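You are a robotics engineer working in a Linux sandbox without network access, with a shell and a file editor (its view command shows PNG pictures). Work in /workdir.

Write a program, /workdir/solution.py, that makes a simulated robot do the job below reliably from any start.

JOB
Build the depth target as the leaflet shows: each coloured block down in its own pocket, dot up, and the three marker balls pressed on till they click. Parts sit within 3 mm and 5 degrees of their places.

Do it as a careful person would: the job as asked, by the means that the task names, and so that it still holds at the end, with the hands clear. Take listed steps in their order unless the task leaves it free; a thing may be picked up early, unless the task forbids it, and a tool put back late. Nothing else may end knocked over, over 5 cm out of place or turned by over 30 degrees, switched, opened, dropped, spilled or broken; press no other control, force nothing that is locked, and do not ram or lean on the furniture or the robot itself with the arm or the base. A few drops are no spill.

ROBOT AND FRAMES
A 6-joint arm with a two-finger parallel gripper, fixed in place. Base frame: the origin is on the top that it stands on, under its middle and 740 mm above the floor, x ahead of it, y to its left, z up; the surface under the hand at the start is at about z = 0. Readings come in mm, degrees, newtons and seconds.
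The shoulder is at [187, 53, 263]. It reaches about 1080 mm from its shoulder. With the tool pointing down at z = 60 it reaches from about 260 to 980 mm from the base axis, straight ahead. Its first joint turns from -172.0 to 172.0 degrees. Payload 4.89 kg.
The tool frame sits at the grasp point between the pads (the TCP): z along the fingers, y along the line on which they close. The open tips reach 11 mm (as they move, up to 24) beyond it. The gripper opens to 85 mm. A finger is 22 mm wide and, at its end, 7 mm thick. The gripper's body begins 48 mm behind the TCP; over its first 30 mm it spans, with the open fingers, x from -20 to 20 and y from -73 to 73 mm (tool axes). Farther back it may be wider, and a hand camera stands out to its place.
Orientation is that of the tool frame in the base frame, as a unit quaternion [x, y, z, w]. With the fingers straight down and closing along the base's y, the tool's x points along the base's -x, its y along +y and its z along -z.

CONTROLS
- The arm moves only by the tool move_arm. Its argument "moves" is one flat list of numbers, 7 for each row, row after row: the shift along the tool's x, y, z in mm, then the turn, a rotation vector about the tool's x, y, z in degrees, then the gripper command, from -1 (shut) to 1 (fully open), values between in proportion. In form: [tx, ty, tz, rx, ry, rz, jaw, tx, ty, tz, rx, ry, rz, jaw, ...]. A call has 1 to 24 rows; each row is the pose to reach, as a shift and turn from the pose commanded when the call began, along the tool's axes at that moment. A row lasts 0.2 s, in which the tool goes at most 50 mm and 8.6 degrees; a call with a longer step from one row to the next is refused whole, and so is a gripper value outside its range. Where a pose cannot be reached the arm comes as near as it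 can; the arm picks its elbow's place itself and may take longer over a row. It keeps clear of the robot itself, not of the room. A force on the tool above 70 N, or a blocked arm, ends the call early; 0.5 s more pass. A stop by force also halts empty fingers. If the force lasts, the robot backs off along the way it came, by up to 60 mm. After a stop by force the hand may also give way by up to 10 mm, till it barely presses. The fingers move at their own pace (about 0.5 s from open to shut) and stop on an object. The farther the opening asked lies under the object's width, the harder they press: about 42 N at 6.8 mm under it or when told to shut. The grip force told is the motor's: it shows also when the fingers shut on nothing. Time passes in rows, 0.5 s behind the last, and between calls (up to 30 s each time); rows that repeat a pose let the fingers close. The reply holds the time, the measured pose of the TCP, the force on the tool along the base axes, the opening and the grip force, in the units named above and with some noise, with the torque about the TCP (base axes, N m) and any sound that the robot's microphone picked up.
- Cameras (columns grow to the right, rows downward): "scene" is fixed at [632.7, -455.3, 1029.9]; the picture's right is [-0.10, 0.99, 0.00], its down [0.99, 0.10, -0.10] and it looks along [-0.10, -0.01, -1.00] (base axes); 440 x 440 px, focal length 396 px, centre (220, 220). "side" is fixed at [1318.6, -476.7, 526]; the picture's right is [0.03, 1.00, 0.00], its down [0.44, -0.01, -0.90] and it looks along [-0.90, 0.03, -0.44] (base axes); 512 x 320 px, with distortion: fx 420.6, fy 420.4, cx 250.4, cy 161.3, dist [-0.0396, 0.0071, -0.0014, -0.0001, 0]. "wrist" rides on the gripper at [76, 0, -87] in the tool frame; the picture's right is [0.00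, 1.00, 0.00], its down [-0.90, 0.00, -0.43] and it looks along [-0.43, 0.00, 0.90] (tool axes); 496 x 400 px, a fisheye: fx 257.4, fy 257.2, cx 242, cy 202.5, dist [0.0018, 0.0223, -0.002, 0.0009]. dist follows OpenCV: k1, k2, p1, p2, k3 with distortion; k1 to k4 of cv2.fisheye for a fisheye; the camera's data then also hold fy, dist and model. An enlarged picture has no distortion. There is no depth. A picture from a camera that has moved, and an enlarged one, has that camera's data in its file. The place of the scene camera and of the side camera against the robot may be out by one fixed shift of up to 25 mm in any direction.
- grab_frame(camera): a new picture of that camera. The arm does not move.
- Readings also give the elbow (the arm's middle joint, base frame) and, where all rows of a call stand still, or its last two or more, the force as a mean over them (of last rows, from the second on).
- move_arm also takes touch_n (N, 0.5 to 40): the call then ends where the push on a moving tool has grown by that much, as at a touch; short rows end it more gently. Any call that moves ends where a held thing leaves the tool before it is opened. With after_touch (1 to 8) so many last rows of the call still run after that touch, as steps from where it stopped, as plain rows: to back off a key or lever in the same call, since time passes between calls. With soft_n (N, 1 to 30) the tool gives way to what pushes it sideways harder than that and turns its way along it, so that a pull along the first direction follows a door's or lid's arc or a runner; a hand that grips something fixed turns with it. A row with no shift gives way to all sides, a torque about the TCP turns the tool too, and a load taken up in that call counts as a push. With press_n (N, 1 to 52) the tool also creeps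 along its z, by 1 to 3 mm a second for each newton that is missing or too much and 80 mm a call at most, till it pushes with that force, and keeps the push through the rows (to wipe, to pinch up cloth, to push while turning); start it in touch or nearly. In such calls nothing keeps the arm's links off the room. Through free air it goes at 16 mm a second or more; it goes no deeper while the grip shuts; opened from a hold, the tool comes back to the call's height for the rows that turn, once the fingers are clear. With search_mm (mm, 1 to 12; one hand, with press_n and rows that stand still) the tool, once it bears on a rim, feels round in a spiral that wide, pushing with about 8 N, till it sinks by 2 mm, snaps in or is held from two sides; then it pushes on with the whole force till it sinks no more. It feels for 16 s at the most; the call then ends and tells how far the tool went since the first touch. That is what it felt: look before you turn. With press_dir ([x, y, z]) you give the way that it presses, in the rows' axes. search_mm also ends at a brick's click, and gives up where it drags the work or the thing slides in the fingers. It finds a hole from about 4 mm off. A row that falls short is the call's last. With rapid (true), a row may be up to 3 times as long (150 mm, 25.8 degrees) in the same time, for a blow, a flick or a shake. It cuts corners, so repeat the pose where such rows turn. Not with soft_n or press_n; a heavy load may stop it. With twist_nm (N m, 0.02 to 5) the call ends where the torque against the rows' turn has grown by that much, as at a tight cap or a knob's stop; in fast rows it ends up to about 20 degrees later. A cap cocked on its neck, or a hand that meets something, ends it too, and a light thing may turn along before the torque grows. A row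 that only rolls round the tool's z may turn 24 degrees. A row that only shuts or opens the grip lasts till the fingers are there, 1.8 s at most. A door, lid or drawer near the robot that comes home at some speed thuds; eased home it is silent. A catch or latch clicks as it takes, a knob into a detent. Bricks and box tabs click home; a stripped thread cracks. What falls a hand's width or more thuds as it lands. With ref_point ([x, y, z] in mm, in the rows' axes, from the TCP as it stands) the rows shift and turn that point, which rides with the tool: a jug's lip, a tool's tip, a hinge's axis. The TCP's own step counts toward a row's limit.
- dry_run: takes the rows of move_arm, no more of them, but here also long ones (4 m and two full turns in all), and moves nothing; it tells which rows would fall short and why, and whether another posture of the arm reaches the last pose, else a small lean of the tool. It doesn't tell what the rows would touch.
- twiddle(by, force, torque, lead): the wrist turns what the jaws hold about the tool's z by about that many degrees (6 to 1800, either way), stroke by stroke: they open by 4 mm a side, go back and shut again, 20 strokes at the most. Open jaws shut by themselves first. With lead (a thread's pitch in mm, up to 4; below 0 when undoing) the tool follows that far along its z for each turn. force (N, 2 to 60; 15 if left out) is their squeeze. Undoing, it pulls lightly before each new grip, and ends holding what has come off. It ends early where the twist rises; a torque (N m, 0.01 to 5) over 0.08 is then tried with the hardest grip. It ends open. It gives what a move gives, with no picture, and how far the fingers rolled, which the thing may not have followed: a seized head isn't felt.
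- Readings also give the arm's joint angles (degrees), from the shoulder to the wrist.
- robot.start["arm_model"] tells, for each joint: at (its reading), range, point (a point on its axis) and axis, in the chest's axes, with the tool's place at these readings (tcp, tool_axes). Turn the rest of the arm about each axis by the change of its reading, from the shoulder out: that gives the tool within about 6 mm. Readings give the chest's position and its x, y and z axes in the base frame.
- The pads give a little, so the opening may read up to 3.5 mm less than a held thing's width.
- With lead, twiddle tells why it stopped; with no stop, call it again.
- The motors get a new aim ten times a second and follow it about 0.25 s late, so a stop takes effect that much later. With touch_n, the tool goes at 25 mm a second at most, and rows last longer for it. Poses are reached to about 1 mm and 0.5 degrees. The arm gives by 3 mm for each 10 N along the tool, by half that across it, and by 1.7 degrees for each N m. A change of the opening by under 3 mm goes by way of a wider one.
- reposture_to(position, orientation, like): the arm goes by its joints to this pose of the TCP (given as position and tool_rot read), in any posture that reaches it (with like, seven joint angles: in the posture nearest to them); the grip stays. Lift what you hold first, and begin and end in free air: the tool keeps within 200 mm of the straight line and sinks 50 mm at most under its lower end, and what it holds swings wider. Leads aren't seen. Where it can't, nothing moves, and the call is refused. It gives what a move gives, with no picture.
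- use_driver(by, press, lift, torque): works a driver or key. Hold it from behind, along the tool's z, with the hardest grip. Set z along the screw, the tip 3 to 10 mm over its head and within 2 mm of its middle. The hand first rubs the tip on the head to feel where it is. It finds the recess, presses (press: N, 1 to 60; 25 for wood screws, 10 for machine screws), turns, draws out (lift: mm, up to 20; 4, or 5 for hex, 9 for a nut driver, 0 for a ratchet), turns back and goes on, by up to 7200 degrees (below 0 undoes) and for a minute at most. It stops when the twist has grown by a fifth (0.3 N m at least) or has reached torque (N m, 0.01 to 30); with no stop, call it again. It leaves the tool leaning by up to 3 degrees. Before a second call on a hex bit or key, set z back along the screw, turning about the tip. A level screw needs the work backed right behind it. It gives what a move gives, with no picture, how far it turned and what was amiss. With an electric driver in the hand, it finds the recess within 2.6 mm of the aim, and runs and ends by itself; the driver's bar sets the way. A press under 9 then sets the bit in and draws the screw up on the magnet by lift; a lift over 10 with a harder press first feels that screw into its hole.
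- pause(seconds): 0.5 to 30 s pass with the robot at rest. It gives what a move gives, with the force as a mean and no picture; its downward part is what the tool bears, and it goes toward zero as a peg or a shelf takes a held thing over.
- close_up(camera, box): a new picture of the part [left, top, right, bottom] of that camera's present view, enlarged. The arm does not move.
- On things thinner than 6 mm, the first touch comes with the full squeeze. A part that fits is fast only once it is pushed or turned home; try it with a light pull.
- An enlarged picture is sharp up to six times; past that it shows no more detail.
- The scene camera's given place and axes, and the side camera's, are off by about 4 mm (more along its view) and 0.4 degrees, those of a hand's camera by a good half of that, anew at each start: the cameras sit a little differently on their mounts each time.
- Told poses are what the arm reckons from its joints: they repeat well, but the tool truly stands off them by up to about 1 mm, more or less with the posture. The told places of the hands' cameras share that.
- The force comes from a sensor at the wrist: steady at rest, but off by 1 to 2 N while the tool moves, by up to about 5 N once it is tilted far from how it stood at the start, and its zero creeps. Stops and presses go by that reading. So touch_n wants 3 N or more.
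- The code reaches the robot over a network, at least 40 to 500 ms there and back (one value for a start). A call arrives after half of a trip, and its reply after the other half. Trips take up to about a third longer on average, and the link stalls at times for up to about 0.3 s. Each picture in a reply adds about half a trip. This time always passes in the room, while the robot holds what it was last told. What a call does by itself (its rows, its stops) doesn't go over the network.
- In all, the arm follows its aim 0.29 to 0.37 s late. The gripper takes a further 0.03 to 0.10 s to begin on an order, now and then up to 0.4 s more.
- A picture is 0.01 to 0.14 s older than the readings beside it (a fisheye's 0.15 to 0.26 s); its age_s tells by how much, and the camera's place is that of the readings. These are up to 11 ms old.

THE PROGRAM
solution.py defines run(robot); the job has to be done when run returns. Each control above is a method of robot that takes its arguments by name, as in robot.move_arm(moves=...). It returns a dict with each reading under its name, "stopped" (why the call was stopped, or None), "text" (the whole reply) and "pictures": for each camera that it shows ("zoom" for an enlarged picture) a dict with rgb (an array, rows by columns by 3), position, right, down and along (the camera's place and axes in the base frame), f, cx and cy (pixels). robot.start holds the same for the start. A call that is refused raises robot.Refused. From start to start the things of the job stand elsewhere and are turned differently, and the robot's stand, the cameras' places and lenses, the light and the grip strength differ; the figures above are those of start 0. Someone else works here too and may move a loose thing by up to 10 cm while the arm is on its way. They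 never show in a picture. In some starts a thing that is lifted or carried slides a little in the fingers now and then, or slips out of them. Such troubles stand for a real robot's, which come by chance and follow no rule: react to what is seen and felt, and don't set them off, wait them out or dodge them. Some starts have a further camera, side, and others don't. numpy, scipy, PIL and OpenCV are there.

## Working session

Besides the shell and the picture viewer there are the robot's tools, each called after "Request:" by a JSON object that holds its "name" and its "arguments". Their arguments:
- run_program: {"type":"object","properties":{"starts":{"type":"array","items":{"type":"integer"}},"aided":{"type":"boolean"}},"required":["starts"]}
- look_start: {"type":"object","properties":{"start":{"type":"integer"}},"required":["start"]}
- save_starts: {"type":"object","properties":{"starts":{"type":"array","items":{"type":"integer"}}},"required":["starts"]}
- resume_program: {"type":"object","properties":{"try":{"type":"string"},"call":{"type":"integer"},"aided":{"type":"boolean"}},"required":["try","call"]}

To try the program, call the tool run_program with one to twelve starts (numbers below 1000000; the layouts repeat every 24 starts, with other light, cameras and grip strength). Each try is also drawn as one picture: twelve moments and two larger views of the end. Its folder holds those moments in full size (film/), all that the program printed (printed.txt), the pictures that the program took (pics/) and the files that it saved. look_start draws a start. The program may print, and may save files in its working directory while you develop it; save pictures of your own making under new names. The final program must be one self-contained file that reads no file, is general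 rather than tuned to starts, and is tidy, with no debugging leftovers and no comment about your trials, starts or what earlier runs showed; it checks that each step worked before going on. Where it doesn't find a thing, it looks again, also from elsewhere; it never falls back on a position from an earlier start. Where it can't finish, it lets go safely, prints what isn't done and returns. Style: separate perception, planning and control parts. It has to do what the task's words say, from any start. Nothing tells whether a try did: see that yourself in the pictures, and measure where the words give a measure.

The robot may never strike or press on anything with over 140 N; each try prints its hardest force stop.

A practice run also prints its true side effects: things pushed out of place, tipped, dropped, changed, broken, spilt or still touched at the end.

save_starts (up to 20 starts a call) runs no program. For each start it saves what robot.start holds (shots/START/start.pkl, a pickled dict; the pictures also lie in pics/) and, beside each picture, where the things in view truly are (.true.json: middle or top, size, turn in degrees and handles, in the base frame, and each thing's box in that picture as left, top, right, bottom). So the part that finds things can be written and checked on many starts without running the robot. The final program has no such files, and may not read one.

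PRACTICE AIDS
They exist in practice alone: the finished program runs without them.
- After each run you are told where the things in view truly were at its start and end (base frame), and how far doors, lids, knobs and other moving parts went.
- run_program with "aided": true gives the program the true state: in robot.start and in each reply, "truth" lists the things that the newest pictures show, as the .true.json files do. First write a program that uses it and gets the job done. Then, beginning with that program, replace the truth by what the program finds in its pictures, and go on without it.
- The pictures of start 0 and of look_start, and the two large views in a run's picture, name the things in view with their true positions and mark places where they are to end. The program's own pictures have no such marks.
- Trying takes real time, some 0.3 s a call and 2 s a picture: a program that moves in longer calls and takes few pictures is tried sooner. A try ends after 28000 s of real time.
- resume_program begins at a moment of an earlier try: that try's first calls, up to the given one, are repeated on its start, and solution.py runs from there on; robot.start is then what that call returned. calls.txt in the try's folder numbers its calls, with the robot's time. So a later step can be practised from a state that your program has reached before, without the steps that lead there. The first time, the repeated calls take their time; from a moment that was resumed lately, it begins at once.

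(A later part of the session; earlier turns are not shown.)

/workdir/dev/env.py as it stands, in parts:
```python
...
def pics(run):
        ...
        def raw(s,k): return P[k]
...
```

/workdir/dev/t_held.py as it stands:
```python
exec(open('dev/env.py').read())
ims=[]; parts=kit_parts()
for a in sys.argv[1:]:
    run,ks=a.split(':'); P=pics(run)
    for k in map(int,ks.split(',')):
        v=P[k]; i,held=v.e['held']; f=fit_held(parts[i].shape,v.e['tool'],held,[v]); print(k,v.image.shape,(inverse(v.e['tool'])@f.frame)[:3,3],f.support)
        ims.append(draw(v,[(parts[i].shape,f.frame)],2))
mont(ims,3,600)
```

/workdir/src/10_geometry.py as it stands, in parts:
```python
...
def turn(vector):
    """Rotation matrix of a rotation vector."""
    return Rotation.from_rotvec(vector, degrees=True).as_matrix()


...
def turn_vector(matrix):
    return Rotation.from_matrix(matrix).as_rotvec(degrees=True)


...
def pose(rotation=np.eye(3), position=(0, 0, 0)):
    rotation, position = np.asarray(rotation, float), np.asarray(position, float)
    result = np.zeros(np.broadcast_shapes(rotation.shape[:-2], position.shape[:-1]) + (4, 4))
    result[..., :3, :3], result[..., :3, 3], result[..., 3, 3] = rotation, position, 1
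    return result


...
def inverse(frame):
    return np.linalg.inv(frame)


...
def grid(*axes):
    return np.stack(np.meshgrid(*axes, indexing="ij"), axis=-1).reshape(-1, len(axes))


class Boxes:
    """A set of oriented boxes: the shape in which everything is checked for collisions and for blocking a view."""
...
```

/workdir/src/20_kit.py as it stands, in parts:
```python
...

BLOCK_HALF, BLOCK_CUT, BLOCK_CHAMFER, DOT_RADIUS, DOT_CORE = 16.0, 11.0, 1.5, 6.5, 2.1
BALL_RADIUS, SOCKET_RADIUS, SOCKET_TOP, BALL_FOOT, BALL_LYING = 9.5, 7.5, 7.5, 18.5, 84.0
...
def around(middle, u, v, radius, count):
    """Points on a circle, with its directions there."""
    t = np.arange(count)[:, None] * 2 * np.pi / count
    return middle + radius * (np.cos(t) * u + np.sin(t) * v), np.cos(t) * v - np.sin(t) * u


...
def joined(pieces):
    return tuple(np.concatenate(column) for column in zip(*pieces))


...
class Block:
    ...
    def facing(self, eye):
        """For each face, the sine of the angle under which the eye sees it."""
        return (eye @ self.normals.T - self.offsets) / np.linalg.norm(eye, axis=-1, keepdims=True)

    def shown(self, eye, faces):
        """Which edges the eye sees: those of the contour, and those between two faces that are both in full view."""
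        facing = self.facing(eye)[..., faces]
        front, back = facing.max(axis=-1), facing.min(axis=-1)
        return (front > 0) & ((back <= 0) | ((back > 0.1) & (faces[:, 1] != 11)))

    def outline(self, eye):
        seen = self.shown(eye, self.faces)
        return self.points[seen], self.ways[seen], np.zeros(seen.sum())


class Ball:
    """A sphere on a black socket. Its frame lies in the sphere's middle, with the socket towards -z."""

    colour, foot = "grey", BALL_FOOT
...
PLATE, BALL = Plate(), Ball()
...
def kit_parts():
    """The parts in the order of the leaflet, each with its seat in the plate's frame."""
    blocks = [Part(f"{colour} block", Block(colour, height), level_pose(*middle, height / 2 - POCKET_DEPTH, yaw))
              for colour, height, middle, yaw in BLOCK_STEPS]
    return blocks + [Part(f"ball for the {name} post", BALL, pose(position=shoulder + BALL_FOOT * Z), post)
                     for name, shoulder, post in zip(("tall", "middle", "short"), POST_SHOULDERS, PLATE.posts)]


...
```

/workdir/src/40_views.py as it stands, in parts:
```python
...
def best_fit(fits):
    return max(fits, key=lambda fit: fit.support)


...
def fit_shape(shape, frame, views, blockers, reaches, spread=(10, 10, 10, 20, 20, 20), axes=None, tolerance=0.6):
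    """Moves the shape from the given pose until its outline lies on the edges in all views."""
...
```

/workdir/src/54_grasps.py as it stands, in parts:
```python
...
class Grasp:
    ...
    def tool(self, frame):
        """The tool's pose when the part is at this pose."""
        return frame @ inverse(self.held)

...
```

View /workdir/m.png

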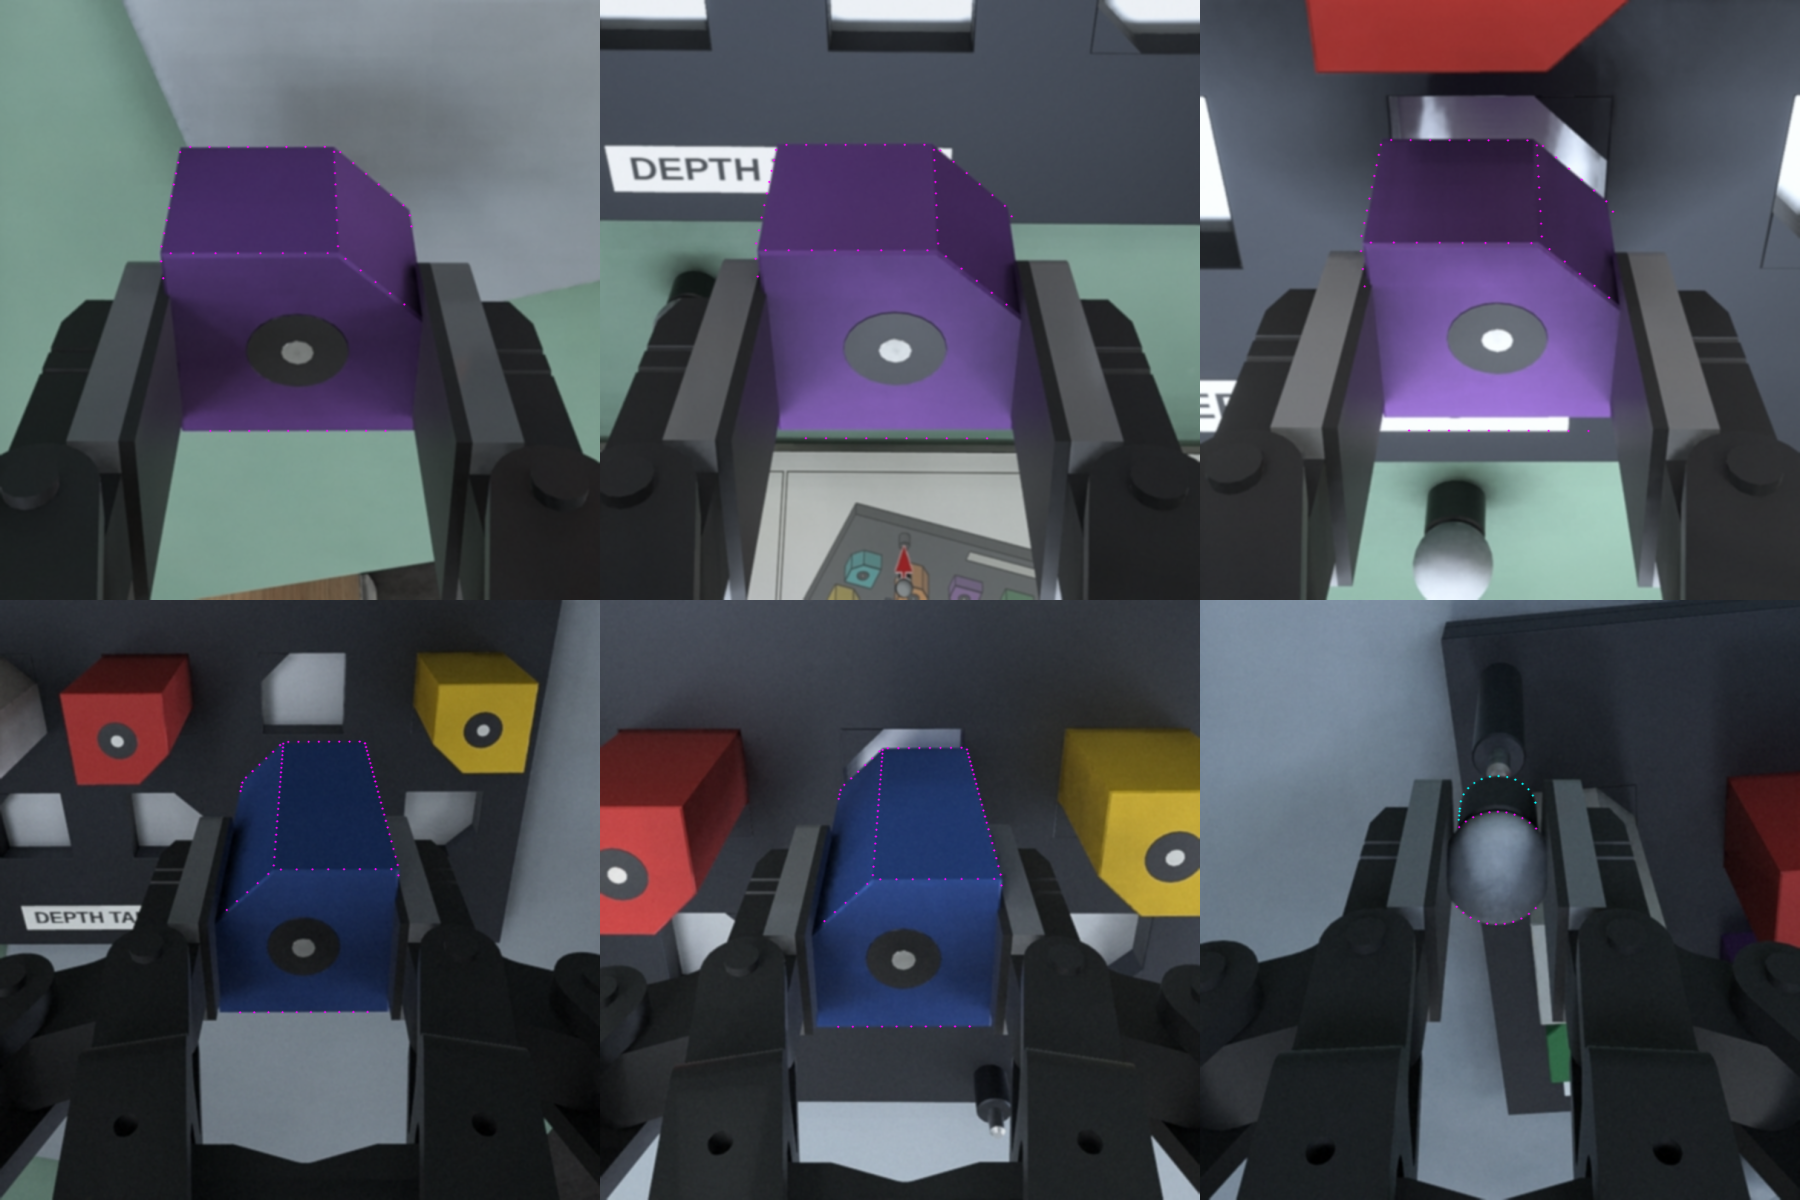

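```bash
cd /workdir && cat > dev/ed.py <<'E'
def sub(f,a,b,n=1):
    import glob
    f=glob.glob('/workdir/src/%s*'%f)[0] if '/' not in f else f
    s=open(f).read(); assert a in s,(f,a); open(f,'w').write(s.replace(a,b,n))
def between(f,a,b,new):
    import glob
    f=glob.glob('/workdir/src/%s*'%f)[0]
    s=open(f).read(); i=s.index(a); j=len(s) if b is None else s.index(b,i+1); open(f,'w').write(s[:i]+new+s[j:])
E
python - <<'E'
exec(open('/workdir/dev/ed.py').read())
sub('20','''        seen = self.shown(eye, self.faces)
        return self.points[seen], self.ways[seen], np.zeros(seen.sum())
''','''        seen = self.shown(eye, self.faces)
        pieces = [(self.points[seen], self.ways[seen], np.zeros(seen.sum()))]
        if self.facing(eye)[10] > 0.35 and np.linalg.norm(eye) < DOT_RANGE:
            pieces += [(*around(self.foot * Z, X, Y, radius, count), np.full(count, sign))
                       for radius, count, sign in ((DOT_RADIUS, 16, 0), (DOT_CORE, 8, 1))]
        return joined(pieces)
''')
sub('20','''BLOCK_HALF, BLOCK_CUT, BLOCK_CHAMFER, DOT_RADIUS, DOT_CORE = 16.0, 11.0, 1.5, 6.5, 2.1''','''BLOCK_HALF, BLOCK_CUT, BLOCK_CHAMFER = 16.0, 11.0, 1.5
DOT_RADIUS, DOT_CORE, DOT_RANGE = 6.5, 2.1, 300.0''')
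E
cat > dev/t_slide.py <<'E'
exec(open('dev/env.py').read())
parts=kit_parts()
for run in sys.argv[1:]:
    P=pics(run); last=None; print(run,end='')
    for k in range(len(P)):
        e=P.raw(k)
        if e['held'] is None: last=None; continue
        if len(e['hand'][0])>16: continue
        v=P[k]; i,held=e['held']; sh=parts[i].shape; tool=e['tool']
        if last is None: last=held; h0=held; print('\n',parts[i].name[:6],'g',(-tool[2,:3])[[0,2]],held[:3,3].round(1),end=' ')
        lo=10 if sh is BALL else .7
        F=[fit_shape(sh,tool@pose(turn(Y*p)@last[:3,:3],last[:3,3]+(x,0,z)),[v],Boxes(),(1.5,1,.7,.5,.5),(2,.7,2,lo,6,lo),tool,0.15) for x,z,p in grid((-2,0,2),(-2,0,2,4,6,9),(-6,0,6))]
        f=best_fit(F); last=inverse(tool)@f.frame
        print('|%d %s %s %.2f'%(k,(last[:3,3]-h0[:3,3]).round(1),turn_vector(last[:3,:3]@h0[:3,:3].T).round(0)[:2],f.support),end=' ')
    print()
E
python dev/t_slide.py 010_start1 010_start10 010_start7 | sed 's/  */ /g;s/\[ /[/g'
```

```text
010_start1
 red bl g [-0. 1.] [0.1 0.4 18.2] |33 [0.6 -0.9 -0. ] [-0. 1.] 0.84 
 red bl g [0. 1.] [-0.4 0.3 19. ] |39 [0. 0.1 -0.5] [-0. -0.] 0.82 |41 [0.7 -0. -0.9] [-0. -0.] 0.85 |43 [0.4 0.1 -0.9] [-0. -0.] 0.79 
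 white g [0.17 0.99] [-0.1 0.2 18.8] |45 [-0.2 -0.3 0.1] [0. 0.] 0.82 |47 [-1.1 0. -0. ] [0. 0.] 0.87 |49 [-1.1 -0.2 0.4] [-0. 0.] 0.81 
 yellow g [0. 1.] [-0.1 0.2 19.1] |51 [-0.3 -0.3 -0.5] [0. 1.] 0.88 |53 [0.3 -0.2 -0.7] [0. -0.] 0.86 |55 [0.2 -0.1 -0.6] [0. -0.] 0.84 
 blue b g [0. 1.] [-0.3 0.1 18.6] |57 [-0.7 0.1 -0. ] [-0. 1.] 0.67 
 blue b g [0. 1.] [0.4 -0.2 18.8] |63 [0.1 0.4 -0.9] [0. -0.] 0.71 |65 [0.6 -0. -0.6] [0. -0.] 0.78 |67 [0.7 -0.1 -0.8] [0. -0.] 0.84 
 purple g [0.18 0.98] [4.5 -0.6 25.6] |69 [-0.2 0.2 -0.2] [0. 1.] 0.87 |71 [-0.6 -0. -0.7] [0. 2.] 0.79 |73 [-0.4 -0.1 -0.1] [0. -0.] 0.75 |74 [-0.5 0.4 -0.2] [0. -0.] 0.74 |75 [-0.2 0.1 -0.3] [0. 2.] 0.78 
 purple g [-0.02 1. ] [4.8 0.2 25.5] |79 [0.2 -0.8 -0.4] [0. -1.] 0.80 |81 [-0.4 -0.7 -0.6] [0. 0.] 0.86 |83 [-0.3 -0.7 -0.7] [0. -1.] 0.77 
 green g [0. 1.] [0.7 -0.3 19.4] |85 [0.4 -0.4 -0.6] [0. -0.] 0.74 |87 [-0.4 -0. -0.1] [0. 1.] 0.84 |89 [-0.5 0. -0.4] [0. 1.] 0.79 
 teal b g [0.17 0.99] [-4.7 0.1 25.8] |91 [-0.5 -0.1 -0.4] [-0. 1.] 0.89 |93 [0.1 -0.3 0.1] [-0. 1.] 0.86 |95 [0.4 -0.3 -0.4] [-0. 1.] 0.88 
 orange g [0. 1.] [-0.4 0.2 18.9] |97 [0.9 -0.6 -0.3] [0. -0.] 0.84 |99 [0.1 -0.5 -0.1] [0. 1.] 0.86 |101 [0.3 -0.7 0.2] [0. 1.] 0.85 
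 ball f g [0.01 1. ] [-0.3 -0. 13.5] |103 [0.2 -0.4 -0.4] [-0. -1.] 0.87 |105 [0.5 -0.4 -0.7] [-0. -1.] 0.87 |107 [0.3 -0.5 -0.8] [-0. -1.] 0.91 |109 [0.6 -0.4 -1.2] [0. -1.] 0.88 
 ball f g [0.02 1. ] [0.4 0.9 12.6] |111 [0.1 -1. 0.1] [1. -0.] 0.88 |113 [0.1 -1.7 -1.9] [1. -0.] 0.91 |115 [0. -1.2 -2. ] [1. -0.] 0.89 |117 [0. -1.3 -1.7] [1. -0.] 0.83 |119 [0.5 -1.3 -2.3] [1. -0.] 0.89 |121 [-0.1 -1.3 -2. ] [1. -0.] 0.88 
 ball f g [0.01 1. ] [0.2 -0.5 14.1] |123 [0.3 0.2 -1.1] [-0. -1.] 0.89 |125 [0.4 0.1 -1.2] [-0. -1.] 0.88 |127 [0.2 -0. -1.2] [-0. -1.] 0.88 
010_start10
 red bl g [-0.01 1. ] [-0.3 -0.3 18.6] |33 [0.3 0.4 -0.1] [0. 0.] 0.89 |35 [-0.6 0.3 -0.4] [0. -1.] 0.85 |37 [-0.3 0.2 -0.8] [0. -1.] 0.87 
 white g [-0. 1.] [-0.3 0.5 18.7] |39 [-0.2 -1.4 0.3] [0. 1.] 0.87 |41 [-0.1 -0.6 -0.4] [0. 0.] 0.77 |43 [-0.5 -0.5 -0.2] [0. 1.] 0.84 
 yellow g [0.01 1. ] [0.9 0.3 18.6] |45 [0.3 0.1 0.4] [0. 0.] 0.80 |47 [0.7 -0.9 0.1] [0. 0.] 0.85 |49 [0.9 -1. 0.1] [0. 0.] 0.84 
 blue b g [-0.01 1. ] [0.4 0. 18.4] |51 [-0.2 -0.2 0.2] [-0. -0.] 0.79 |53 [-0.8 -0.1 3.1] [-0. -2.] 0.84 |55 [-1.1 -0. 3.6] [-0. -2.] 0.76 |56 [-0.8 -0.2 7.5] [-0. -3.] 0.84 |57 [-0.6 -0.1 7.6] [-0. -3.] 0.72 
 blue b g [-0. 1.] [0.1 0.6 19.3] |61 [-0.2 -0.1 -0.4] [-0. 1.] 0.85 |63 [0.1 -0.4 -0.5] [-0. 1.] 0.86 |65 [0.2 -0. -0.2] [-0. 1.] 0.84 
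 purple g [-0. 1.] [-4.5 -0.2 25.1] |67 [-0.3 0.4 0.4] [-0. 1.] 0.88 |69 [0.9 -0.2 0.2] [-0. 0.] 0.82 |71 [0.8 -0.2 0.5] [-0. 2.] 0.87 
 green g [0.17 0.99] [-3.6 -0.6 21.3] |73 [-0.3 0.1 -0.4] [0. 1.] 0.88 |75 [-0. 0.2 -0.5] [0. 1.] 0.76 |77 [-0.6 -0.1 -0.1] [0. 1.] 0.87 
 teal b g [-0.19 0.98] [-4.4 -0.4 23.9] |79 [0.6 0.4 -0.7] [-0. -1.] 0.80 |81 [0.1 0.3 1.2] [-0. 2.] 0.85 |83 [0.3 0.3 1.3] [-0. 1.] 0.89 
 orange g [0.01 1. ] [0. -0.2 18.3] |85 [0. 0.4 3.2] [-0. 3.] 0.36 |87 [3. 0.7 8.7] [-2. 11.] 0.37 |89 [5.7 1.1 15.3] [-3. 4.] 0.48 
 ball f g [0.03 1. ] [1.2 0.6 19.8] |91 [0.2 -1. -0.1] [-0. 0.] 0.86 |93 [0.2 -0.5 -0.2] [-1. 0.] 0.81 |95 [0.3 -0.2 -0.5] [-1. 0.] 0.78 
 ball f g [0.01 1. ] [0.2 -0.1 13.2] |97 [0.2 -0.1 -1.2] [0. -1.] 0.96 |99 [0.7 0.1 -4.1] [0. -1.] 0.91 |101 [0.8 0.1 -4.4] [0. -1.] 0.93 
 ball f g [0.02 1. ] [0. -0.3 13. ] |103 [0.2 0.6 -1.4] [-0. -1.] 0.95 |105 [0. 0.4 -1.3] [-0. -1.] 0.95 |107 [0.4 0.7 -1.4] [-0. -1.] 0.95 
010_start7
 red bl g [0.01 1. ] [-0.2 0.2 18.3] |33 [0. -0.3 -0.1] [0. -0.] 0.80 |35 [0.9 -0.7 -0.3] [0. -0.] 0.72 |37 [0.8 -0.4 -0.4] [0. -0.] 0.77 
 white g [0.18 0.98] [0.7 -0.6 19.1] |39 [-0.5 0.5 -0.4] [0. 1.] 0.90 |41 [-0.6 0.4 -0.2] [0. 1.] 0.87 |43 [-0.8 0.4 -0. ] [-0. 1.] 0.91 
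 yellow g [0.34 0.94] [3.7 0.1 18.7] |45 [-0.3 -0.6 0.1] [-0. 1.] 0.77 |47 [-0.4 -0.1 0. ] [-0. 1.] 0.83 |49 [-0.1 0.3 -0.1] [-0. 1.] 0.80 
 blue b g [0. 1.] [0.3 -0. 18.1] |51 [-0.2 0. 0.1] [0. -0.] 0.86 |53 [-0.3 0.2 0. ] [-0. 0.] 0.83 |55 [-0.4 -0. -0.1] [-0. -0.] 0.78 
 purple g [-0.18 0.98] [-4.7 0.5 25.9] |57 [-0.1 -0.5 -0.9] [-0. -0.] 0.85 |59 [-0.7 -0.8 -0.8] [-0. 1.] 0.77 |61 [-0.9 -0.8 -0.9] [-0. 1.] 0.88 
 green g [0.01 1. ] [0.8 -0. 19.9] |68 [-0.3 -0.4 -0.1] [0. -0.] 0.74 |70 [0.3 0.1 2.7] [0. -1.] 0.84 |72 [0.4 -0.2 3.4] [0. -1.] 0.78 
 teal b g [0. 1.] [-3.4 0.4 24. ] |74 [0.1 -0.1 -0.1] [0. 0.] 0.79 |76 [0.7 -0.4 3.3] [0. 5.] 0.88 |78 [1.1 -0.3 3. ] [0. 4.] 0.82 
 orange g [-0. 1.] [-0.2 -0.6 18.9] |80 [0.5 0.2 0.1] [-0. -0.] 0.85 
 orange g [0.51 0.86] [4.7 -0.7 21.1] |86 [-0.4 0.3 0.3] [0. -0.] 0.89 |87 [-0.1 0.5 0.1] [-0. 1.] 0.86 
 orange g [0.01 1. ] [0.6 -0.4 18.7] |91 [-0.2 0.2 -0.1] [-0. 1.] 0.88 |93 [0.4 0.6 -0.4] [0. 0.] 0.85 |95 [0.9 0.3 0. ] [0. 0.] 0.85 
 ball f g [0.01 1. ] [-0.3 -0.4 12.8] |97 [0.3 0.4 -0.9] [-0. -1.] 0.91 |99 [0.6 0.3 -2.8] [-0. -0.] 0.83 |101 [0.6 0.4 -2.7] [-0. -1.] 0.90 
 ball f g [0. 1.] [0.3 0.3 13.1] |103 [0.2 -0.4 -0.7] [0. -1.] 0.93 |105 [0.3 -0.4 -1.5] [0. -1.] 0.76 |107 [0.2 -0.2 -1.3] [2. -0.] 0.72 
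 ball f g [0.01 1. ] [-0. 0.3 13.6] |109 [-0.3 -0.6 -1.5] [0. -0.] 0.94 |111 [-0.2 -0.4 -1.7] [0. -0.] 0.94 |113 [-0. -0.2 -1.8] [1. -0.] 0.94 
```

```bash
cd /workdir && python dev/t_held.py 010_start10:84,85,87,89,91,99 2>&1 | tail -3; python dev/t_held.py 010_start10:85,87,89,91,97,99; grep -A22 '^fit orange' runs/010_start10/log.txt | cut -c1-200
```

```text
    v=P[k]; i,held=v.e['held']; f=fit_held(parts[i].shape,v.e['tool'],held,[v]); print(k,v.image.shape,(inverse(v.e['tool'])@f.frame)[:3,3],f.support)
            ^^^^^^
TypeError: cannot unpack non-iterable NoneType object
85 (496, 496, 3) [ 0.23  0.14 40.08] 0.9630374053871724
87 (496, 496, 3) [ 0.29 -0.43 39.88] 0.9772611486429864
89 (496, 496, 3) [-0.11 -0.5  39.44] 0.9764165193018888
91 (496, 496, 3) [ 1.24 -0.37 19.9 ] 0.9611413349455489
97 (496, 496, 3) [ 0.54 -0.16 11.83] 0.9918783589687967
99 (496, 496, 3) [1.06 0.01 8.97] 0.9679228778304594
fit orange block
  _pick orange block
    plan.grasp  -> (Grasp(w32 slant0.0 hold1.00 at [ 0.   0.  18.6]) 46.00) 0.5s
    . #221 t442 rows16  [963.0, -99.5, 87.3] F [-0.1, -0.4, 0.4] w 46.0 0.0  
    confirm orange block
      => True
    . #223 t443 rows2  [963.5, -98.5, 80.3] F [-0.1, 0.7, 0.3] w 46.0 0.0  
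    * #224 t446 rows9 {'touch_n': 5} [963.3, -98.2, 39.0] F [-0.7, -0.7, 1.2] w 46.0 0.1  
    . #225 t447 rows2  [963.5, -98.2, 39.3] F [-0.53, -0.67, 1.15] w 31.9 28.2  
    . #226 t448 rows4  [963.7, -98.0, 69.5] F [-0.5, -0.9, -0.1] w 31.9 27.7  
    fit_held orange [963.7 -98.0 69.5 yaw152.6 lean179.3] [0.0 -0.2 18.3 yaw-90.1 lean179.5] (v85) -> Fit(0.94 [964.0 -97.5 29.9 yaw-117.1 lean0.7]) 0.3s
  _carry_to_seat orange block
    . #228 t453 rows17  [622.6, -82.2, 171.7] F [-0.89, -0.82, -1.16] w 31.9 27.9  
    refit_plate [602.3 -119.0 27.4 yaw108.4 lean0.2] (v86) -> Fit(0.98 [602.4 -119.0 27.8 yaw108.3 lean0.1]) 0.0s
    fit_held orange [622.6 -82.2 171.7 yaw-161.7 lean179.6] [0.2 0.2 39.6 yaw-90.3 lean179.5] (v87) -> Fit(0.99 [622.3 -82.7 131.6 yaw-71.5 lean0.8]) 0.0s
    => [30.0 -30.0 11.0 yaw180.0 lean0.0]
  _insert_block [30.0 -30.0 11.0 yaw180.0 lean0.0]
    * #231 t458 rows15 {'touch_n': 5} [621.7, -80.8, 98.9] F [-0.3, -0.6, 0.3] w 31.9 28.0  
    refit_plate [602.4 -119.0 27.8 yaw108.3 lean0.1] (v88) -> Fit(0.98 [602.3 -119.2 28.0 yaw108.3 lean0.1]) 0.0s
    fit_held orange [621.7 -80.8 98.9 yaw-161.8 lean179.0] [0.3 -0.4 40.1 yaw-90.2 lean178.9] (v89) -> Fit(0.99 [621.3 -81.1 59.3 yaw-71.6 lean0.4]) 0.0s
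    . #234 t459 rows2  [621.7, -81.1, 93.1] F [-0.3, 0.0, 0.5] w 31.9 27.8  
    * #235 t462 rows13 {'touch_n': 6} [622.1, -80.9, 78.8] F [-0.7, 0.2, -0.1] w 31.9 27.3 stopped in row 12: the force on the tool changed by as much  {'stopped in row 12': "the force on the tool cha
    . #236 t464 rows2  [622.1, -80.9, 78.8] F [-0.7, -0.04, -0.22] w 39.1 0.1  
```

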